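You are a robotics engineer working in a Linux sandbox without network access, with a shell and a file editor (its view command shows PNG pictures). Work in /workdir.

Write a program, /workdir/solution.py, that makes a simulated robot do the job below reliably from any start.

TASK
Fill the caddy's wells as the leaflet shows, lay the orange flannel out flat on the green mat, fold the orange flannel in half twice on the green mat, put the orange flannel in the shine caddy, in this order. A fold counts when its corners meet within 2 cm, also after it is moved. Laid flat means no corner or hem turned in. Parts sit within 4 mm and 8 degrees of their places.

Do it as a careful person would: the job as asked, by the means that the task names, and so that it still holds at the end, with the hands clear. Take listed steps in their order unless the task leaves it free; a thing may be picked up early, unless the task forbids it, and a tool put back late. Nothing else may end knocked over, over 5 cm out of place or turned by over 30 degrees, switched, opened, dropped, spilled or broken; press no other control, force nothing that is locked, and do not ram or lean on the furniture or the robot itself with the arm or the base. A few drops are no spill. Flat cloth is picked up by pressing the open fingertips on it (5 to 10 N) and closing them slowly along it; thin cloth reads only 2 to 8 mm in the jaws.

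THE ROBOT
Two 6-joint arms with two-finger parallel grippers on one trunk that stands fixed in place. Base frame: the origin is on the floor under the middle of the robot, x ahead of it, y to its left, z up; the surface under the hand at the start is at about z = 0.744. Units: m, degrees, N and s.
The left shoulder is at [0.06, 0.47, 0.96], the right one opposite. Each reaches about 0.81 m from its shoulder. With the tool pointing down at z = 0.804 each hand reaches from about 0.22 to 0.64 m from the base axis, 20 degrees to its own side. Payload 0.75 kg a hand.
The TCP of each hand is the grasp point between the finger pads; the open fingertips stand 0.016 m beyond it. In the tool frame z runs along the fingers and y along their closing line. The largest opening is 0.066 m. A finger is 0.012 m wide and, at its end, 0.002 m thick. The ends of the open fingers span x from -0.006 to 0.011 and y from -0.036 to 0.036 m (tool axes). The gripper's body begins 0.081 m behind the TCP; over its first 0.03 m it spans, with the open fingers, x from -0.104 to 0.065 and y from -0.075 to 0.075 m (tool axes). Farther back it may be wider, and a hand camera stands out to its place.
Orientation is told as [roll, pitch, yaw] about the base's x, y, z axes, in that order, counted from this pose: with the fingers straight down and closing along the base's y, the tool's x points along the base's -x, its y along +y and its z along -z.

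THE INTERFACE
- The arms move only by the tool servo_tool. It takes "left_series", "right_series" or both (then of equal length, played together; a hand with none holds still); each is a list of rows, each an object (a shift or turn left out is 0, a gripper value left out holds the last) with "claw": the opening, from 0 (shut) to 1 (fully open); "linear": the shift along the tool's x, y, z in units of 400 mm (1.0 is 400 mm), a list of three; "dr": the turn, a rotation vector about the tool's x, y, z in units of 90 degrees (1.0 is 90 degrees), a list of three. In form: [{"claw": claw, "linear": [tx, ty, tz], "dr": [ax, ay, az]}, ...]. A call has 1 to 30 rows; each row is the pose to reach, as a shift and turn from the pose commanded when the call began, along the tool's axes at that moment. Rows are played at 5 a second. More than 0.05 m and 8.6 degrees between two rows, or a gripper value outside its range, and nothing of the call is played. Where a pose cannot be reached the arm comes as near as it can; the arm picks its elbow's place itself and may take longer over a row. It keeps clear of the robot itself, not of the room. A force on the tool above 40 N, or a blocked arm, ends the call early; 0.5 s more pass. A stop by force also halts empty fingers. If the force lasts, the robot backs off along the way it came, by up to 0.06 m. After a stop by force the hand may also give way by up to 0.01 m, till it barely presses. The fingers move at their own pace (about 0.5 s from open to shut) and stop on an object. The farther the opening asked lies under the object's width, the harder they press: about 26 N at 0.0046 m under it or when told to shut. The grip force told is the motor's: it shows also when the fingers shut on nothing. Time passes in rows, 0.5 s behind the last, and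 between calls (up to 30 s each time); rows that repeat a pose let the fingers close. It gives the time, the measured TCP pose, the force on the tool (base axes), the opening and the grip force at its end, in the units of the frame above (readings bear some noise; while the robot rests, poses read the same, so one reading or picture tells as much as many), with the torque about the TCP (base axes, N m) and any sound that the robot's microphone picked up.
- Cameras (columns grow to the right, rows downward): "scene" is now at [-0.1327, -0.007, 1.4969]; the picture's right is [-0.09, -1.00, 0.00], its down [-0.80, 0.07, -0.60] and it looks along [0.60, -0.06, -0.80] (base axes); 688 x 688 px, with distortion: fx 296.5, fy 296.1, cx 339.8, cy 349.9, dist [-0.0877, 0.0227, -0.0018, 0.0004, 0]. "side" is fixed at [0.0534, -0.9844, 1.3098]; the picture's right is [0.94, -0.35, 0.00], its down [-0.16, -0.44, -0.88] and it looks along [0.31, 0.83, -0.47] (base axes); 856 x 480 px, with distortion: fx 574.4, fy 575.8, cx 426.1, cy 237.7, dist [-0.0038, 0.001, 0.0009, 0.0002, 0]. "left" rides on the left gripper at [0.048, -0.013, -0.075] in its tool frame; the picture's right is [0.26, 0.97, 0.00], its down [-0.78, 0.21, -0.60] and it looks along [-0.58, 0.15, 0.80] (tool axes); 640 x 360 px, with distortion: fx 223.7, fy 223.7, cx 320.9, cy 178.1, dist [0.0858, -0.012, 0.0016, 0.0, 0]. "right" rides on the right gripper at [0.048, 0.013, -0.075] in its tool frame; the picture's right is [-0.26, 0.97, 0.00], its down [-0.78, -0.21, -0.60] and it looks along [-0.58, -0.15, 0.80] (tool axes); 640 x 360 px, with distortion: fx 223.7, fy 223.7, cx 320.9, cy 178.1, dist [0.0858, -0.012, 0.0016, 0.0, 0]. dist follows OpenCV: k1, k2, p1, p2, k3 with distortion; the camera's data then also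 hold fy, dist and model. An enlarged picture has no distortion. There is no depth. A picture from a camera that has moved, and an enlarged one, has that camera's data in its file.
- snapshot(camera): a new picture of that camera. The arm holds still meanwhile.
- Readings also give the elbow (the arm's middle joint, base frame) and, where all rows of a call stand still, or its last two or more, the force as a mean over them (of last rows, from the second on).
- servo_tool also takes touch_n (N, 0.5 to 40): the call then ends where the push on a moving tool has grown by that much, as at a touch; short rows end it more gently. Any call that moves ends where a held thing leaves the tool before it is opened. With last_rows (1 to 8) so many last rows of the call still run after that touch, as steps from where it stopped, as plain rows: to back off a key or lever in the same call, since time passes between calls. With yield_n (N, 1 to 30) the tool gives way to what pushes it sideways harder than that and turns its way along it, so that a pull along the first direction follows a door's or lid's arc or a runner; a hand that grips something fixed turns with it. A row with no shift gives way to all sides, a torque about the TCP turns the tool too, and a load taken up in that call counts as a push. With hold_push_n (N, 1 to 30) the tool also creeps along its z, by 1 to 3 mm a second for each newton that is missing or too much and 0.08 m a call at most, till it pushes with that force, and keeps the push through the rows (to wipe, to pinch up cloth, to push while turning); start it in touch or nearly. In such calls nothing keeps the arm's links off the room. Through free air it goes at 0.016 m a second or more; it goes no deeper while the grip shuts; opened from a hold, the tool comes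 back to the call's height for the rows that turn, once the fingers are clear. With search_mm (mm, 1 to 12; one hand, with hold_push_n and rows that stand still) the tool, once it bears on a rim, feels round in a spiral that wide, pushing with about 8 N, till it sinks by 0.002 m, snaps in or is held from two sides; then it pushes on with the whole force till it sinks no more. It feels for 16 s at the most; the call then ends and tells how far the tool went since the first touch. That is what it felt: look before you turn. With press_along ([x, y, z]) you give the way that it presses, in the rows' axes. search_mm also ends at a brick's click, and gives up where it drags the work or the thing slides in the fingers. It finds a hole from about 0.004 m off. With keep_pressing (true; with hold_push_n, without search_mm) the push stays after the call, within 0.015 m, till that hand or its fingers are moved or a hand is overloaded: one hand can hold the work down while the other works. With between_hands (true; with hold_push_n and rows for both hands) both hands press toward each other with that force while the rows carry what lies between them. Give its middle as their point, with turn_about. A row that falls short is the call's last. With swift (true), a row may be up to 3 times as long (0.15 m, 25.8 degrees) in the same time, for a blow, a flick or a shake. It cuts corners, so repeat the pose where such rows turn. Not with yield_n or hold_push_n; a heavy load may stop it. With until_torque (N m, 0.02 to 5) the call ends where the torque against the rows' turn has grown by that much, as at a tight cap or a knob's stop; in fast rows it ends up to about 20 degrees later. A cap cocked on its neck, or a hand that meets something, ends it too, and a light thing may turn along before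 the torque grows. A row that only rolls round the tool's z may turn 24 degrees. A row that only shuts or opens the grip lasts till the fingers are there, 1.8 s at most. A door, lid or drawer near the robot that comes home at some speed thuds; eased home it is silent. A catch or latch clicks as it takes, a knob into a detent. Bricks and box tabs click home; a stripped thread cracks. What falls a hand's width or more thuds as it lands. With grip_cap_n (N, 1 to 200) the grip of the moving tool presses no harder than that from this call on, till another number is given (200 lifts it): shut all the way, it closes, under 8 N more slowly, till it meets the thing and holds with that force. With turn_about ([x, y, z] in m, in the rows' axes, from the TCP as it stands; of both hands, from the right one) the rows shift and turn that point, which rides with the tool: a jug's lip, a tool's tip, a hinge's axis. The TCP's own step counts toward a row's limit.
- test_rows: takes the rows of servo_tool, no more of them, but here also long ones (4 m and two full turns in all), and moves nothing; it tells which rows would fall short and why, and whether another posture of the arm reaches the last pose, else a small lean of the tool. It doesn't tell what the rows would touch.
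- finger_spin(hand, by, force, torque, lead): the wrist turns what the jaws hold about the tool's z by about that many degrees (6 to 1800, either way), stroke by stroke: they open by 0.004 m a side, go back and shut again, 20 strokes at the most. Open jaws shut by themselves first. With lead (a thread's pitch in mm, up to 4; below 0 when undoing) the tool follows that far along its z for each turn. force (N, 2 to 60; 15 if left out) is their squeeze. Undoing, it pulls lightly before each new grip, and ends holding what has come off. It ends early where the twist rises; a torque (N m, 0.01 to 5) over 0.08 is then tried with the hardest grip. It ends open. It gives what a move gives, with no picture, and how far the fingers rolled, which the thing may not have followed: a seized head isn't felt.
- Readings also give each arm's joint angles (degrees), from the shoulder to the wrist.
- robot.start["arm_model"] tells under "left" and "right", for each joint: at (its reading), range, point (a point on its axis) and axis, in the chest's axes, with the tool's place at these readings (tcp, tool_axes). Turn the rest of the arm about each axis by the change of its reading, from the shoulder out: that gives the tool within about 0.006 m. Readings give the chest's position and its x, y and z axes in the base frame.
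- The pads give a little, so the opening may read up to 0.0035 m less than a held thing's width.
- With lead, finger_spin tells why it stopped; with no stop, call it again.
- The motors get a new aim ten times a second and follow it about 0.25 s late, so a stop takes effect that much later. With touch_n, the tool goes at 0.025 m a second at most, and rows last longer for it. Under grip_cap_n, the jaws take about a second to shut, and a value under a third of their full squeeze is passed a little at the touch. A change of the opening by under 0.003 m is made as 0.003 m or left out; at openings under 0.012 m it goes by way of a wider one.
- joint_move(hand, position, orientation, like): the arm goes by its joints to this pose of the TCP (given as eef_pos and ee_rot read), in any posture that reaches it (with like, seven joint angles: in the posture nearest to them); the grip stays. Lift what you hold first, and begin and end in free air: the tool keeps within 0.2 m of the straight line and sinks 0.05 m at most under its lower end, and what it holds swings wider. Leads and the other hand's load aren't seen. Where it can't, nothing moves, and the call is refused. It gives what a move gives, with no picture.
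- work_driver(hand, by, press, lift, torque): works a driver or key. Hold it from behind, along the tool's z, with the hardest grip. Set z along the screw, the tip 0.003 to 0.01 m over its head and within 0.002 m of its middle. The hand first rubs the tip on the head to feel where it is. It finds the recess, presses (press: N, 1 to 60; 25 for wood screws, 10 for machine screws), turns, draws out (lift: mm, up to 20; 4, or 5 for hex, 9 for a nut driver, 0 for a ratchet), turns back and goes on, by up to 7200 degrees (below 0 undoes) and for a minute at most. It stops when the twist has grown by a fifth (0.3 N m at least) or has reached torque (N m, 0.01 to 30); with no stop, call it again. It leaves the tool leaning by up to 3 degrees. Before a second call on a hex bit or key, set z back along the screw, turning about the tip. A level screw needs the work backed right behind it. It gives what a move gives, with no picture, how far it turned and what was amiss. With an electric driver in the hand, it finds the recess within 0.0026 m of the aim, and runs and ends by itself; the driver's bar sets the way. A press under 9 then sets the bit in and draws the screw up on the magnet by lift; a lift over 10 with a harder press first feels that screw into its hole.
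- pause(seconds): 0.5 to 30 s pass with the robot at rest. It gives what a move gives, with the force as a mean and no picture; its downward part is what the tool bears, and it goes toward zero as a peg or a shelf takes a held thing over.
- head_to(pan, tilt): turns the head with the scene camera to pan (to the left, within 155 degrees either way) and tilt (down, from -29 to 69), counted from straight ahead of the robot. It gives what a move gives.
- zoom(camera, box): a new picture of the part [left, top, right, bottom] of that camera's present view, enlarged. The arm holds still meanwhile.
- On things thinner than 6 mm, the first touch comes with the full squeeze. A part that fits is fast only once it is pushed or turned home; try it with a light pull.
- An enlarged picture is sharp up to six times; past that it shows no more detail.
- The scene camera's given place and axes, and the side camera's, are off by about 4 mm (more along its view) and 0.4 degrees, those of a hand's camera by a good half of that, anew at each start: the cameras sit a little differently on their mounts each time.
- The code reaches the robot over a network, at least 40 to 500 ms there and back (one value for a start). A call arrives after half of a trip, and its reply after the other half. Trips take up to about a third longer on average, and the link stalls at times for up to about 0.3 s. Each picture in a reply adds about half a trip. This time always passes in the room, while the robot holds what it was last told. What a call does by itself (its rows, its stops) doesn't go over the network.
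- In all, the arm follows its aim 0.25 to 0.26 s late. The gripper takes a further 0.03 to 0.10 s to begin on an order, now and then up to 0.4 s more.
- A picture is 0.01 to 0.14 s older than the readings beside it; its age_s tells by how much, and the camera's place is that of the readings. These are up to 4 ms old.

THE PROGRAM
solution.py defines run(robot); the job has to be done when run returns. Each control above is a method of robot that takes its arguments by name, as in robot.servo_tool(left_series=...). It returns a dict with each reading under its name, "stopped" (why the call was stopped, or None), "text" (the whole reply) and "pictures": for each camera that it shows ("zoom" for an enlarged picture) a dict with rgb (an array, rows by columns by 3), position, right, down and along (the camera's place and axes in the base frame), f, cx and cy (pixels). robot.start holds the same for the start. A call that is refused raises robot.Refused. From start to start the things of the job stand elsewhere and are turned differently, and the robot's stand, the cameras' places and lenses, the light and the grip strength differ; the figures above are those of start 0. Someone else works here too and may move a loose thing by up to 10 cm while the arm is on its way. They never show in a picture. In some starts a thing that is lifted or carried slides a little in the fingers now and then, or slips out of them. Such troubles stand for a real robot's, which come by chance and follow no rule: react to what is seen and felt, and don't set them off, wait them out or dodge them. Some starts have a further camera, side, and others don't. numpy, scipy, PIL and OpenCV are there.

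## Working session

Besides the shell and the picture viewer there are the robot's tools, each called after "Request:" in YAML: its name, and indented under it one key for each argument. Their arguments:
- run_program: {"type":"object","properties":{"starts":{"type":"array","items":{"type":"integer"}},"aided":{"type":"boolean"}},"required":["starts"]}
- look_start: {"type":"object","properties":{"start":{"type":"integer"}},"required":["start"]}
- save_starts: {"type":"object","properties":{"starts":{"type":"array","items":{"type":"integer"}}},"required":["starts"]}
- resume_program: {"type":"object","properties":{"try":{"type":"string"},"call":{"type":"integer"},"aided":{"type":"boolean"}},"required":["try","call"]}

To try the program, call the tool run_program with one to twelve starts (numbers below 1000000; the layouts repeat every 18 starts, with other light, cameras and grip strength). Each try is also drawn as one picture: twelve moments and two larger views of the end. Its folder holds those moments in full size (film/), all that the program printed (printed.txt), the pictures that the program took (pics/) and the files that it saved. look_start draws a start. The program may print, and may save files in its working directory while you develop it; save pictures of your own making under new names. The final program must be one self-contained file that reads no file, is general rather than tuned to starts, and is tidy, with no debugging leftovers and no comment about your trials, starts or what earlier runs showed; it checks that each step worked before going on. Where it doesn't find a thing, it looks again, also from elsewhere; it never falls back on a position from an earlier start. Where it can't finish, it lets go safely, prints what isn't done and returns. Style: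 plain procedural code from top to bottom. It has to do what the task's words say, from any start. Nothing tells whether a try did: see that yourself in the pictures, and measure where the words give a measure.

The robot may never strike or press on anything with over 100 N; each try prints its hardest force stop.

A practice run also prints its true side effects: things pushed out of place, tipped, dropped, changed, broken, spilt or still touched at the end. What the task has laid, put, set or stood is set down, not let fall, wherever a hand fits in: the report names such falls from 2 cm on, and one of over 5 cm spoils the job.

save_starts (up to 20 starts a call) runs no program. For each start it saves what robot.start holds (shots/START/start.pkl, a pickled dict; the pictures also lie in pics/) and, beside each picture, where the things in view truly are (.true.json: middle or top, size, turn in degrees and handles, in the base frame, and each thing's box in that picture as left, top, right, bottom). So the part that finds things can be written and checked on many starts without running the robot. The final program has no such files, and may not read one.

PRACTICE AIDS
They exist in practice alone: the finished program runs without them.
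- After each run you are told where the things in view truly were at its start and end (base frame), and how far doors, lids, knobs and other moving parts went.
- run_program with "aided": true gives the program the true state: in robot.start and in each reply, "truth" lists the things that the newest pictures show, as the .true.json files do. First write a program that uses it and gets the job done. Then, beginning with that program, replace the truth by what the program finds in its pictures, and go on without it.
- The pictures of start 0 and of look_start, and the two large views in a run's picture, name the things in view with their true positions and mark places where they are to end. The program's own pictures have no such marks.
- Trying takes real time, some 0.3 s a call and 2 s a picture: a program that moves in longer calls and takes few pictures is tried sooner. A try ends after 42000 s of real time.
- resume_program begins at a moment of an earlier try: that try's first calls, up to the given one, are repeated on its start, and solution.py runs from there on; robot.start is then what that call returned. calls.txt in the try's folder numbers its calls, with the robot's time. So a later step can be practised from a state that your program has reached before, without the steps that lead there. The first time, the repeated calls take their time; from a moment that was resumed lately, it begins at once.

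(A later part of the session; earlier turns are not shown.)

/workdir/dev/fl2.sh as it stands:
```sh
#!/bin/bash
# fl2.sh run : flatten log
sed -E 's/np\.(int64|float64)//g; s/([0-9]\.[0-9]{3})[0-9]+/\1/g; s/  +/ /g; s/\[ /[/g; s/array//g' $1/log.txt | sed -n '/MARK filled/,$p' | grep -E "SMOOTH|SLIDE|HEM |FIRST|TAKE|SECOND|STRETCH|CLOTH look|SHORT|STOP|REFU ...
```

```bash
cd /workdir && for s in 1 5 7 11; do echo "== $s"; dev/fl2.sh runs/072_start$s 100 | grep -v -E "TAKE|held A|trailed A"; done
```

```text
== 1
209 round0 A 0.430 S [185. 258. 181. 130.] G [41. 34. 8. 23.] N 79 F 79 0.37
209 FIRST (([0.541, 0.287]), '0.03') False
229 drag A 0.458 S [334. 190. 247. 190.] G [44. 3. 81. 19.] N 81 F 79 0.45
247 SECOND (([0.348, 0.118]), '0.00 0.00')
264 STRETCH 0.233 0.220 [0.001, 0.004]
271 round1 A 0.513 S [354. 207. 101. 212.] G [9. 7. 0. 59.] N 31 F 79 0.45
271 FIRST (([0.391, -0.017]), '0.90') True
285 SECOND (([0.582 , -0.179]), '0.49 0.12')
307 STRETCH 0.292 0.279 [0.002, 0.003]
314 SECOND (([0.42 , -0.070]), '0.61 0.35')
339 STRETCH 0.233 0.217 [0.002, 0.004]
346 round2 A 0.828 S [269. 227. 273. 227.] G [10. 1. 12. 19.] N 12 F 46 0.76
346 SMOOTH -1 0.012 0.046 (([0.378, -0.018, 0.745 ]), 1.662, (0.217)) [0.465 -0.102 0.003]
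358 HEM -1 0.218 ['0.003', '0.002']
370 round3 A 1.031 S [275. 276. 275. 272.] G [2. 8. 10. 5.] N 10 F 5 0.98
370 SMOOTH 1 0.010 0.005 (([0.599, -0.108 , 0.745 ]), 1.565, (0.241)) [0.465 -0.102 0.003]
370 SLIDE [0.461 -0.109 0.007] [0.465 -0.102 0.003]
384 slid A 1.036 S [275. 273. 279. 271.] G [1. 5. 10. 5.] N 10 F 5 0.99
384 FIRST (([0.333, 0.026 ]), '0.22') True
398 SECOND (([0.325, -0.236]), '0.16 0.18')
414 STRETCH 0.229 0.219 [0.002, 0.003]
421 round4 A 0.812 S [246. 242. 274. 215.] G [9. 7. 13. 6.] N 13 F 22 0.74
421 SMOOTH -1 0.013 0.022 (([0.370, -0.011, 0.745 ]), 1.823, (0.218)) [0.465 -0.102 0.003]
433 HEM -1 0.219 ['0.002', '0.002']
445 round5 A 1.029 S [278. 276. 274. 270.] G [3. 6. 11. 10.] N 11 F 10 0.97
445 SMOOTH 1 0.011 0.010 (([0.598, -0.122 , 0.745 ]), 1.545, (0.244)) [0.465 -0.102 0.003]
445 SLIDE [0.461 -0.121 -0.007] [0.465 -0.102 0.003]
459 slid A 1.032 S [277. 278. 275. 267.] G [0. 4. 7. 8.] N 7 F 8 0.98
459 FIRST (([0.329, 0.014]), '0.23') True
473 SECOND (([0.327, -0.222]), '0.77 0.12')
489 STRETCH 0.207 0.188 [0.002, 0.002]
496 round6 A 0.781 S [262. 222. 279. 202.] G [9. 5. 2. 24.] N 5 F 31 0.72
496 SMOOTH -1 0.005 0.031 (([0.401, 0.003, 0.745 ]), 1.573, (0.245)) [0.465 -0.102 0.003]
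508 HEM -1 0.245 ['0.002', '0.002']
520 round7 A 1.028 S [273. 273. 278. 271.] G [0. 14. 5. 4.] N 14 F 4 0.97
520 SMOOTH 1 0.014 0.004 (([0.596, -0.091, 0.745 ]), 1.608, (0.234)) [0.465 -0.102 0.003]
520 SLIDE [0.457 -0.097 0.045] [0.465 -0.102 0.003]
520 FIRST (([0.328, 0.032]), '0.21') True
534 SECOND (([0.323, -0.232 ]), '0.18 0.20')
550 STOPPED servo_tool stopped in row 1 (left hand): the held thing left the tool; the commanded pos
550 STRETCH 0.231 0.236 [0.0, 0.003]
562 round8 A 0.263 S [473. 284. 52. 169.] G [110. 11. 1. 54.] N 11 F 110 0.28
562 FIRST (([0.361 , 0.019]), '0.68') False
581 SECOND (([0.367, 0.065]), '0.00 0.00')
593 STOPPED servo_tool stopped in row 2 (right hand): the held thing left the tool; the commanded po
612 STRETCH 0.296 0.285 [0.002, 0.002]
620 SECOND (([0.356, -0.001]), '0.85 0.15')
636 STRETCH 0.205 0.190 [0.003, 0.002]
== 5
235 round0 A 0.421 S [157. 199. 228. 153.] G [24. 32. 35. 18.] N 79 F 32 0.32
235 FIRST (([0.540, 0.323]), '0.13') False
253 drag A 0.490 S [231. 168. 224. 168.] G [2. 15. 37. 15.] N 42 F 42 0.46
282 SECOND (([0.395, 0.094]), '0.00 0.01')
300 STRETCH 0.286 0.274 [0.003, 0.002]
307 SECOND (([0.425, -0.000]), '0.08 0.05')
323 STRETCH 0.213 0.195 [0.003, 0.004]
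330 round1 A 0.323 S [1244. 215. 675. 370.] G [1.000e+00 8.100e+01 7.520e+02 1.122e+03] N 752 F 1122
330 FIRST (([0.493, 0.015]), '0.31') False
350 drag A 0.288 S [137. 120. 242. 114.] G [5. 35. 17. 9.] N 79 F 37 0.29
376 SECOND (([0.313, 0.106 ]), '0.00 0.00')
394 STRETCH 0.271 0.255 [0.001, 0.003]
401 SECOND (([0.534, -0.076]), '0.05 0.02')
419 STRETCH 0.297 0.280 [0.001, 0.001]
430 round2 A 0.646 S [248. 193. 316. 291.] G [0. 66. 1. 50.] N 79 F 79 0.6
430 FIRST (([0.448, 0.265]), '0.57') True
444 SECOND (([0.322, 0.046]), '0.52 0.31')
461 STRETCH 0.234 0.220 [0.002, 0.001]
468 round3 A 0.754 S [262. 213. 235. 240.] G [14. 13. 8. 11.] N 28 F 24 0.7
468 FIRST (([0.486, 0.191]), '0.19') True
482 SECOND (([0.358, -0.031]), '0.68 0.28')
500 STRETCH 0.242 0.228 [0.001, 0.003]
507 round4 A 0.495 S [275. 152. 179. 181.] G [20. 10. 1. 10.] N 20 F 42 0.46
507 FIRST (([0.579, 0.227]), '0.15') False
527 drag A 0.334 S [159. 161. 272. 167.] G [0. 72. 9. 44.] N 79 F 52 0.33
545 SECOND (([0.357, 0.064 ]), '0.00 0.00')
564 STRETCH 0.323 0.309 [0.003, 0.002]
571 SECOND (([0.376, 0.102]), '0.43 0.01')
588 STRETCH 0.210 0.195 [0.003, 0.001]
595 round5 A 0.642 S [265. 172. 224. 243.] G [36. 3. 7. 1.] N 42 F 40 0.6
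595 FIRST (([0.556, 0.212]), '0.31') True
609 SECOND (([0.590, -0.054]), '0.41 0.27')
651 STRETCH 0.217 0.197 [0.003, 0.004]
659 round6 A 0.758 S [253. 208. 274. 215.] G [5. 19. 6. 2.] N 19 F 42 0.71
659 FIRST (([0.382, -0.090]), '0.69') False
678 SECOND (([0.312, 0.029]), '0.19 0.00')
695 STRETCH 0.332 0.329 [0.002, 0.003]
702 SECOND (([0.454, -0.001]), '0.14 0.16')
719 STRETCH 0.252 0.237 [0.002, 0.003]
726 round7 A 0.382 S [315. 181. 248. 269.] G [1. 29. 9. 157.] N 79 F 157 0.34
726 FIRST (([0.467, 0.013]), '0.51') False
745 SECOND (([0.306, 0.088]), '0.00 0.00')
775 STRETCH 0.304 0.293 [0.002, 0.004]
782 SECOND (([0.372, 0.045]), '0.80 0.43')
797 STRETCH 0.201 0.190 [0.002, 0.004]
804 round8 A 0.271 S [85. 102. 210. 136.] G [3. 1. 3. 7.] N 42 F 26 0.26
804 FIRST (([0.579, 0.199]), '0.18') False
824 drag A 0.572 S [289. 202. 317. 197.] G [65. 4. 70. 5.] N 79 F 79 0.54
842 SECOND (([0.348, 0.112]), '0.00 0.01')
860 STRETCH 0.263 0.252 [0.001, 0.004]
867 SECOND (([0.459, -0.025]), '0.05 0.05')
882 STRETCH 0.249 0.233 [0.001, 0.004]
== 7
231 round0 A 0.368 S [173. 151. 151. 206.] G [18. 19. 21. 23.] N 79 F 79 0.32
231 FIRST (([0.597, 0.109]), '0.46') False
251 SECOND (([0.424, 0.013]), '0.00 0.00')
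268 STRETCH 0.328 0.325 [0.003, 0.001]
276 SECOND (([0.391, -0.068]), '0.06 0.04')
292 STRETCH 0.268 0.253 [0.002, 0.002]
294 STOPPED servo_tool stopped in row 3 (left hand): the held thing left the tool; the commanded pos
305 round1 A 0.410 S [190. 191. 302. 153.] G [3. 66. 9. 35.] N 79 F 79 0.39
305 FIRST (([0.272, -0.072]), '0.46') False
324 SECOND (([0.359, 0.063]), '0.00 0.02')
342 STRETCH 0.270 0.254 [0.001, 0.002]
349 SECOND (([0.493, -0.100]), '0.03 0.03')
365 STRETCH 0.221 0.209 [0.001, 0.001]
372 round2 A 0.438 S [202. 241. 249. 189.] G [32. 4. 73. 0.] N 79 F 79 0.41
372 FIRST (([0.414, -0.044 ]), '0.25') False
403 drag A 0.496 S [270. 184. 246. 226.] G [29. 3. 87. 1.] N 87 F 79 0.47
432 SECOND (([0.371 , -0.003]), '0.00 0.00')
461 STRETCH 0.331 0.326 [0.002, 0.002]
468 SECOND (([0.352, 0.006]), '0.62 0.29')
484 STRETCH 0.224 0.209 [0.002, 0.002]
491 round3 A 0.364 S [95. 113. 271. 194.] G [2. 1. 6. 3.] N 41 F 20 0.34
491 FIRST (([0.398, -0.1 ]), '0.20') False
509 drag A 0.487 S [397. 218. 91. 200.] G [38. 3. 1. 16.] N 38 F 79 0.43
527 SECOND (([0.366, 0.013]), '0.00 0.00')
555 STRETCH 0.328 0.320 [0.002, 0.002]
562 SECOND (([0.480, -0.109]), '0.03 0.04')
580 STRETCH 0.289 0.278 [0.002, 0.008]
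590 round4 A 0.384 S [533. 266. 42. 275.] G [66. 13. 1. 173.] N 19 F 173 0.31
590 FIRST (([0.517, 0.152]), '0.37') True
604 SECOND (([0.572, -0.141]), '0.27 0.29')
622 STRETCH 0.297 0.287 [0.002, 0.001]
630 SECOND (([0.341, 0.050]), '0.17 0.01')
648 STRETCH 0.230 0.214 [0.002, 0.002]
655 round5 A 0.625 S [279. 171. 260. 169.] G [2. 12. 2. 21.] N 12 F 40 0.57
655 FIRST (([0.475, 0.142]), '0.16') False
675 drag A 0.388 S [115. 160. 432. 228.] G [2. 17. 123. 4.] N 123 F 20 0.37
691 SECOND (([0.352, 0.036]), '0.00 0.00')
709 STRETCH 0.291 0.281 [0.002, 0.002]
716 SECOND (([0.563, -0.162]), '0.13 0.01')
734 STRETCH 0.329 0.315 [0.002, 0.001]
744 round6 A 0.430 S [338. 130. 98. 222.] G [1. 1. 11. 19.] N 22 F 79 0.4
744 FIRST (([0.568, 0.170]), '0.44') True
772 SECOND (([0.55 , -0.145]), '0.23 0.02')
789 STRETCH 0.310 0.299 [0.008, 0.002]
796 SECOND (([0.558 , -0.152]), '0.07 0.00')
811 STRETCH 0.312 0.301 [0.008, 0.003]
823 round7 A 0.406 S [326. 140. 111. 182.] G [4. 0. 1. 9.] N 20 F 40 0.39
823 FIRST (([0.368, -0.003 ]), '0.18') False
849 round8 A 0.405 S [332. 140. 98. 201.] G [0. 1. 6. 17.] N 20 F 79 0.39
849 FIRST (([0.554, 0.166]), '0.03') False
869 drag A 0.365 S [162. 114. 238. 181.] G [0. 1. 28. 9.] N 32 F 21 0.33
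887 SECOND (([0.322, 0.013]), '0.00 0.00')
906 STRETCH 0.330 0.317 [0.002, 0.003]
913 SECOND (([0.363 , -0.008]), '0.07 0.04')
940 STRETCH 0.217 0.201 [0.002, 0.002]
== 11
296 round0 A 0.353 S [163. 206. 183. 115.] G [29. 31. 19. 15.] N 79 F 79 0.29
296 FIRST (([0.495, 0.359]), '0.19') False
304 STOPPED servo_tool stopped in row 8 (left hand): the held thing left the tool; the commanded pos
319 drag A 0.454 S [122. 190. 449. 229.] G [1. 54. 114. 1.] N 114 F 15 0.43
337 SECOND (([0.324, 0.038]), '0.00 0.00')
356 STRETCH 0.322 0.310 [0.002, 0.002]
363 SECOND (([0.516, -0.164]), '0.41 0.00')
379 STRETCH 0.330 0.323 [0.002, 0.003]
389 round1 A 0.513 S [412. 211. 98. 207.] G [15. 1. 2. 12.] N 34 F 79 0.48
389 FIRST (([0.528, 0.226 ]), '0.29') False
409 drag A 0.412 S [451. 134. 125. 259.] G [7. 0. 7. 87.] N 18 F 87 0.4
427 SECOND (([0.267, 0. ]), '0.10 0.00')
443 STRETCH 0.330 0.330 [0.002, 0.003]
450 SECOND (([0.447, -0.047]), '0.06 0.08')
466 STRETCH 0.259 0.240 [0.002, 0.001]
473 round2 A 0.505 S [265. 171. 242. 137.] G [38. 3. 1. 10.] N 15 F 45 0.45
473 FIRST (([0.465, 0.100]), '0.40') False
503 SECOND (([0.337, 0.127]), '0.00 0.00')
521 STRETCH 0.217 0.205 [0.002, 0.004]
528 round3 A 0.433 S [335. 157. 202. 175.] G [4. 12. 1. 87.] N 36 F 87 0.4
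528 FIRST (([0.477, 0.13 ]), '0.37') True
542 SECOND (([0.571, -0.14 ]), '0.13 0.01')
559 STRETCH 0.249 0.236 [0.003, 0.003]
566 round4 A 0.336 S [335. 137. 127. 176.] G [3. 10. 5. 76.] N 29 F 79 0.31
566 FIRST (([0.455, 0.082]), '0.45') False
585 SECOND (([0.333, 0.100]), '0.06 0.01')
604 STRETCH 0.260 0.248 [0.001, 0.004]
611 round5 A 0.377 S [200. 176. 245. 107.] G [7. 1. 7. 1.] N 42 F 42 0.33
611 FIRST (([0.584 , 0.160]), '0.16') False
631 drag A 0.341 S [239. 168. 290. 191.] G [1. 60. 9. 99.] N 79 F 99 0.32
649 SECOND (([0.389, 0.092]), '0.00 0.01')
668 STRETCH 0.270 0.255 [0.002, 0.001]
675 SECOND (([0.476, -0.128]), '0.23 0.05')
692 STRETCH 0.289 0.276 [0.002, 0.002]
702 round6 A 0.546 S [259. 147. 247. 247.] G [2. 55. 2. 49.] N 63 F 79 0.49
702 FIRST (([0.371, -0.022]), '0.25') False
722 drag A 0.510 S [467. 180. 189. 188.] G [53. 0. 9. 70.] N 19 F 79 0.49
740 SECOND (([0.330, 0.024 ]), '0.00 0.00')
758 STRETCH 0.320 0.310 [0.003, 0.003]
765 SECOND (([0.493, -0.166]), '0.50 0.00')
781 STRETCH 0.327 0.324 [0.003, 0.002]
791 round7 A 0.454 S [399. 204. 79. 210.] G [18. 1. 6. 19.] N 21 F 79 0.43
791 FIRST (([0.540, 0.218]), '0.17') False
810 drag A 0.423 S [133. 183. 459. 210.] G [3. 44. 70. 0.] N 79 F 42 0.4
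828 SECOND (([0.402, 0.068]), '0.00 0.01')
846 STRETCH 0.292 0.281 [0.001, 0.003]
853 SECOND (([0.462, -0.151]), '0.42 0.01')
882 STRETCH 0.324 0.316 [0.001, 0.004]
892 round8 A 0.434 S [394. 149. 117. 217.] G [8. 3. 1. 49.] N 20 F 79 0.4
892 FIRST (([0.544, 0.215]), '0.27') False
912 drag A 0.425 S [442. 198. 119. 194.] G [27. 1. 1. 48.] N 26 F 79 0.41
930 SECOND (([0.421, 0.021]), '0.06 0.00')
948 STRETCH 0.328 0.324 [0.002, 0.003]
955 SECOND (([0.452, -0.063]), '0.04 0.06')
972 STRETCH 0.261 0.250 [0.002, 0.002]
```

```bash
cd /workdir && cat dev/peeks.py; python3 dev/peeks.py 4 420 "look free" runs/072_start3 runs/072_start9 runs/072_start16 runs/072_start22
```

```text
# peeks.py cols width tags(comma) run:from-to ... : montage of tagged views
exec(open('dev/load.py').read())
cols,w,tags=int(sys.argv[1]),int(sys.argv[2]),sys.argv[3].split(','); ims=[]
for a in sys.argv[4:]:
    run,_,rng=a.partition(':'); lo,hi=map(int,rng.split('-')) if rng else (0,1e9)
    calls,views,st=load_run(run)
    for v in views:
        n=int(os.path.basename(v['file']).split('_')[0])
        if lo<=n<=hi and v.get('tag','').startswith(tuple(tags)):
            im=v['rgb']; h=int(w*im.shape[0]/im.shape[1]); im=cv2.resize(im,(w,h),interpolation=cv2.INTER_AREA)
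            cv2.putText(im,'%d:%d %s'%(num(run),n,v.get('tag','')),(2,12),0,.42,(255,255,0),1,cv2.LINE_AA); ims.append(im)
rows=[ims[i:i+cols] for i in range(0,len(ims),cols)]; out=[]
for r in rows:
    h=max(i.shape[0] for i in r); row=np.zeros((h,w*cols,3),np.uint8)
    for j,i in enumerate(r): row[:i.shape[0],j*w:j*w+w]=i
    out.append(row)
saveim('pics/m.png',np.vstack(out))
```

View /workdir/pics/m.png

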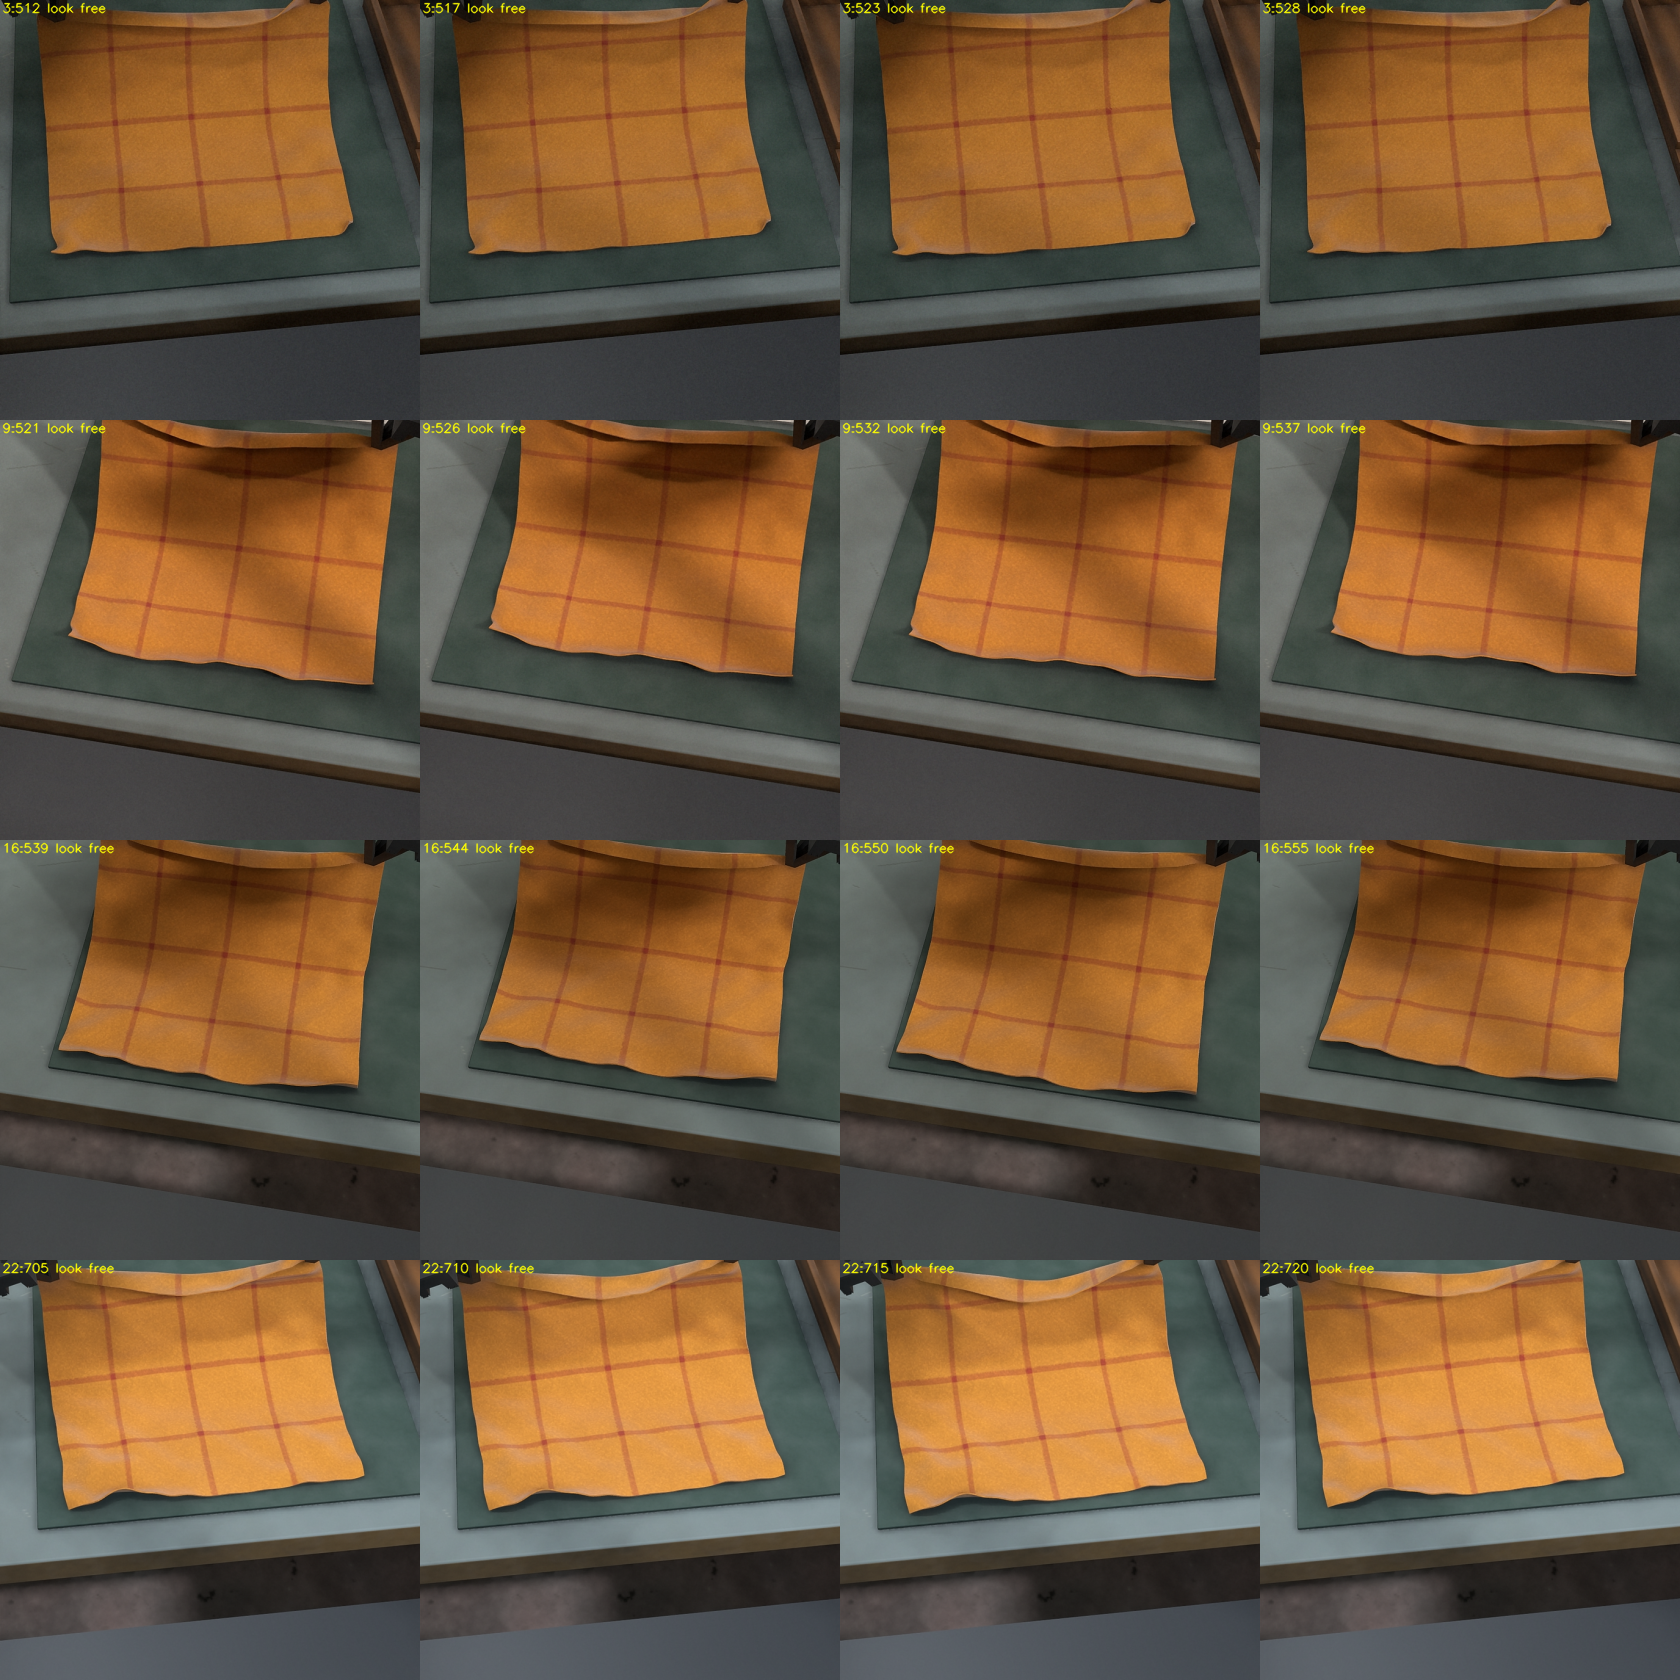

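```bash
cd /workdir && python3 dev/peeks.py 8 240 "look" runs/072_start11:290-760
```

```text
(no output)
```

View /workdir/pics/m.png

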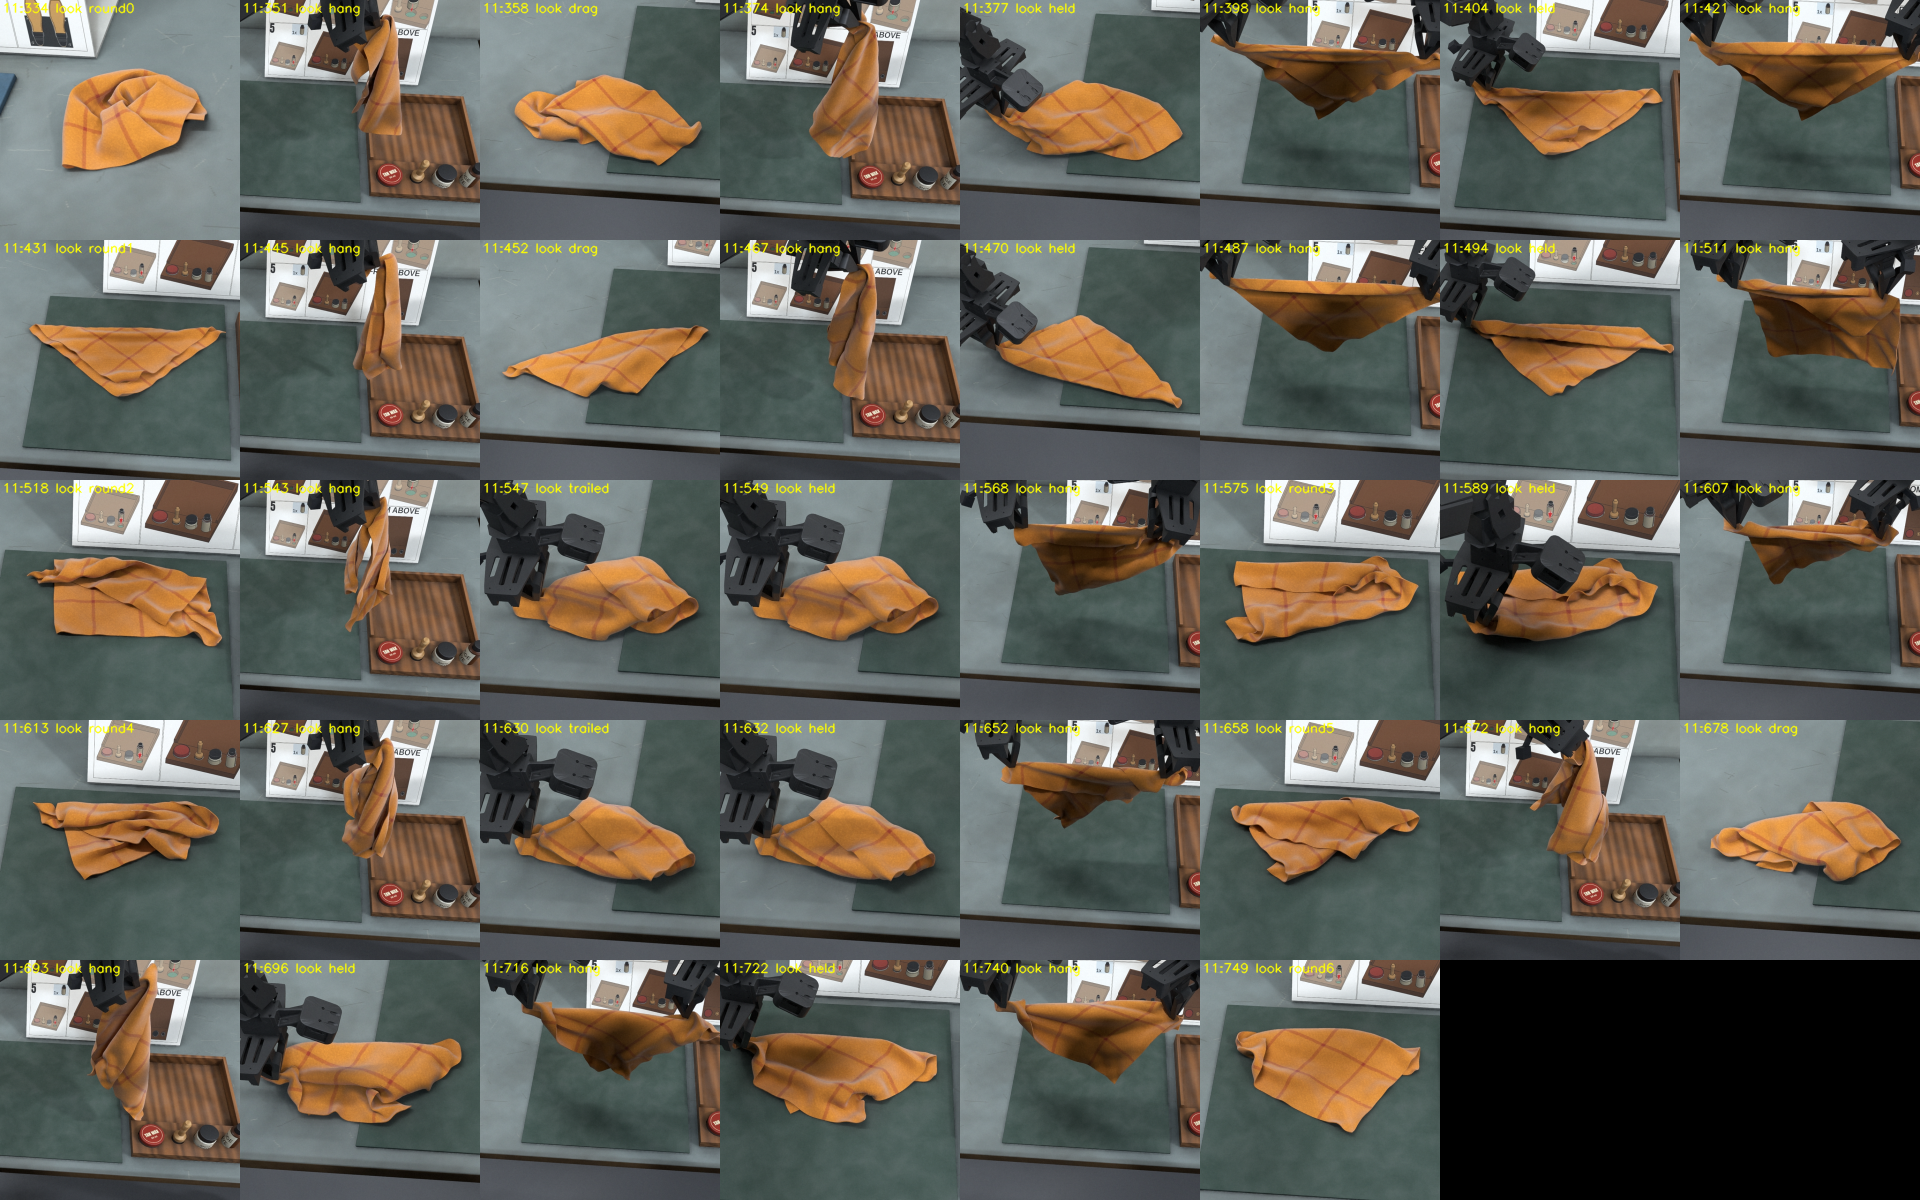

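```bash
cd /workdir && for s in 12 14 19; do echo "== $s"; dev/fl2.sh runs/072_start$s 100 | grep -v -E "TAKE|held A|trailed A|drag A|SECOND"; done; python3 dev/peeks.py 9 214 "look round" runs/072_start5 runs/072_start7 runs/072_start11 runs/072_start12 runs/072_start14 runs/072_start19
```

```text
== 12
258 round0 A 0.352 S [160. 179. 199. 127.] G [23. 28. 4. 23.] N 79 F 36 0.29
258 FIRST (([0.393, 0.323]), '0.15') False
278 STOPPED servo_tool stopped in row 12 (left hand): the held thing left the tool; the commanded po
338 STRETCH 0.324 0.315 [0.002, 0.002]
363 STRETCH 0.324 0.311 [0.002, 0.008]
374 round1 A 0.571 S [415. 214. 127. 207.] G [36. 2. 6. 45.] N 42 F 79 0.52
374 FIRST (([0.539, 0.177]), '0.05') False
386 STOPPED servo_tool stopped in row 2 (left hand): the held thing left the tool; the commanded pos
441 STRETCH 0.320 0.315 [0.002, 0.002]
466 STRETCH 0.286 0.270 [0.002, 0.003]
477 round2 A 0.631 S [220. 272. 295. 155.] G [15. 11. 42. 2.] N 79 F 27 0.58
477 FIRST (([0.314, 0.029]), '0.90') False
514 STRETCH 0.326 0.319 [0.002, 0.002]
538 STRETCH 0.255 0.242 [0.002, 0.003]
545 round3 A 0.413 S [240. 123. 278. 171.] G [0. 4. 23. 54.] N 42 F 79 0.37
545 FIRST (([0.546, 0.137 ]), '0.27') False
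601 STRETCH 0.330 0.316 [0.003, 0.001]
624 STRETCH 0.192 0.182 [0.003, 0.004]
631 round4 A 0.336 S [142. 132. 317. 138.] G [0. 1. 1. 0.] N 42 F 29 0.31
631 FIRST (([0.545, 0.116]), '0.03') False
685 STRETCH 0.321 0.319 [0.003, 0.004]
709 STRETCH 0.250 0.238 [0.003, 0.002]
716 round5 A 0.406 S [271. 224. 163. 103.] G [24. 5. 12. 4.] N 42 F 79 0.35
716 FIRST (([0.427, -0.047 ]), '0.34') False
742 round6 A 0.381 S [444. 220. 76. 215.] G [23. 8. 3. 131.] N 38 F 131 0.33
742 FIRST (([0.431, -0.077 ]), '0.36') False
819 STRETCH 0.307 0.293 [0.002, 0.002]
844 STRETCH 0.323 0.311 [0.002, 0.003]
854 round7 A 0.494 S [388. 208. 86. 225.] G [52. 4. 11. 21.] N 37 F 79 0.45
854 FIRST (([0.354, -0.024]), '0.64') False
912 STRETCH 0.266 0.253 [0.002, 0.003]
935 STRETCH 0.256 0.239 [0.002, 0.003]
942 round8 A 0.349 S [271. 136. 235. 148.] G [3. 51. 21. 51.] N 79 F 79 0.32
942 FIRST (([0.484, 0.091]), '0.19') True
973 STRETCH 0.220 0.210 [0.002, 0.003]
== 14
219 round0 A 0.430 S [170. 182. 198. 191.] G [21. 27. 32. 36.] N 72 F 50 0.37
219 FIRST (([0.473 , 0.337]), '0.34') False
263 round1 A 0.368 S [192. 168. 201. 107.] G [17. 31. 21. 23.] N 79 F 36 0.34
263 FIRST (([0.271, 0.177 ]), '0.84') False
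300 STRETCH 0.322 0.313 [0.002, 0.003]
324 STRETCH 0.235 0.218 [0.002, 0.002]
331 round2 A 0.576 S [271. 177. 223. 230.] G [54. 4. 39. 2.] N 79 F 79 0.55
331 FIRST (([0.496, -0.059]), '0.37') False
361 SHORT left n: row 3 (row 3: the arm would meet the robot's body; short by 0.004 m and 1.0 degree
362 SHORT left n: row 1 (row 1: the arm would meet the robot's body; short by 0.005 m and 1.0 degree
387 STRETCH 0.219 0.206 [0.001, 0.002]
395 round3 A 0.627 S [258. 181. 271. 169.] G [13. 5. 16. 4.] N 28 F 25 0.58
395 FIRST (([0.350, 0.181]), '0.28') True
423 STRETCH 0.225 0.212 [0.003, 0.003]
430 round4 A 0.645 S [263. 149. 263. 211.] G [10. 10. 15. 1.] N 15 F 22 0.6
430 FIRST (([0.373, 0.209]), '0.24') True
471 STRETCH 0.224 0.208 [0.003, 0.002]
478 round5 A 0.800 S [270. 251. 277. 183.] G [7. 20. 0. 4.] N 31 F 22 0.75
478 FIRST (([0.299, 0.206]), '0.20') True
509 STRETCH 0.244 0.227 [0.002, 0.001]
516 round6 A 0.748 S [277. 188. 272. 221.] G [18. 2. 20. 3.] N 20 F 18 0.7
516 FIRST (([0.342, 0.194]), '0.28') True
547 STRETCH 0.246 0.229 [0.001, 0.002]
554 round7 A 0.754 S [273. 206. 274. 203.] G [9. 16. 4. 19.] N 26 F 19 0.71
554 FIRST (([0.321, 0.235]), '0.47') False
592 STRETCH 0.331 0.314 [0.003, 0.002]
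614 STRETCH 0.180 0.167 [0.003, 0.001]
621 round8 A 0.525 S [231. 190. 139. 330.] G [11. 17. 61. 53.] N 79 F 79 0.48
621 FIRST (([0.276, -0.036]), '0.48') False
653 STRETCH 0.313 0.300 [0.002, 0.001]
676 STRETCH 0.231 0.217 [0.002, 0.001]
== 19
215 round0 A 0.429 S [184. 256. 181. 131.] G [40. 34. 8. 23.] N 79 F 79 0.37
215 FIRST (([0.537, 0.287]), '0.15') False
280 STRETCH 0.331 0.326 [0.001, 0.001]
301 STRETCH 0.238 0.226 [0.001, 0.002]
308 round1 A 0.883 S [273. 228. 278. 247.] G [2. 1. 7. 25.] N 7 F 25 0.82
308 SMOOTH -1 0.007 0.025 (([0.362, -0.012, 0.745 ]), 1.629, (0.244)) [0.461 -0.103 0.002 ]
320 HEM -1 0.244 ['0.002', '0.002']
332 round2 A 1.044 S [277. 278. 277. 273.] G [2. 4. 21. 2.] N 21 F 2 1.0
332 SMOOTH 1 0.021 0.002 (([0.596, -0.103, 0.745 ]), 1.575, (0.243)) [0.413 -0. 0.002 ]
332 SLIDE [0.459 -0.103 -0.001] [0.413 -0. 0.002 ]
346 slid A 1.081 S [273. 284. 279. 289.] G [1. 4. 22. 2.] N 28 F 4 1.0
358 HEM 1 0.235 ['0.003', '0.002']
370 round3 A 1.030 S [271. 277. 279. 269.] G [4. 4. 18. 0.] N 18 F 9 0.97
370 SMOOTH 1 0.018 0.009 (([0.553, 0.002, 0.745 ]), 1.576, (0.232)) [0.413 -0. 0.002 ]
382 HEM 1 0.233 ['0.003', '0.002']
394 round4 A 1.032 S [270. 274. 280. 274.] G [2. 4. 18. 0.] N 18 F 8 0.98
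394 SMOOTH -1 0.018 0.008 (([0.283, 0.015, 0.745 ]), 1.574, (0.223)) [0.461 -0.103 0.002 ]
417 HEM -1 0.223 ['0.003', '0.003']
428 round5 A 1.028 S [279. 280. 276. 264.] G [5. 7. 20. 1.] N 20 F 5 0.99
428 SMOOTH 1 0.020 0.005 (([0.585 , -0.125, 0.745 ]), 1.538, (0.245)) [0.413 -0. 0.002 ]
428 SLIDE [0.449 -0.117 -0.061] [0.413 -0. 0.002 ]
428 FIRST (([0.321, 0.026]), '0.25') False
483 STRETCH 0.331 0.326 [0.002, 0.002]
506 STRETCH 0.335 0.328 [0.002, 0.004]
516 round6 A 0.582 S [415. 209. 117. 227.] G [6. 4. 2. 51.] N 39 F 79 0.54
516 FIRST (([0.524, 0.182]), '0.10') False
585 STRETCH 0.332 0.327 [0.002, 0.002]
609 STRETCH 0.316 0.305 [0.002, 0.004]
619 round7 A 0.392 S [412. 199. 96. 185.] G [36. 4. 0. 23.] N 36 F 79 0.36
619 FIRST (([0.523, 0.184]), '0.21') False
672 STRETCH 0.335 0.332 [0.003, 0.003]
695 STRETCH 0.335 0.333 [0.003, 0.003]
705 round8 A 0.441 S [394. 168. 122. 195.] G [2. 1. 0. 30.] N 17 F 79 0.41
705 FIRST (([0.546, 0.193]), '0.05') False
```

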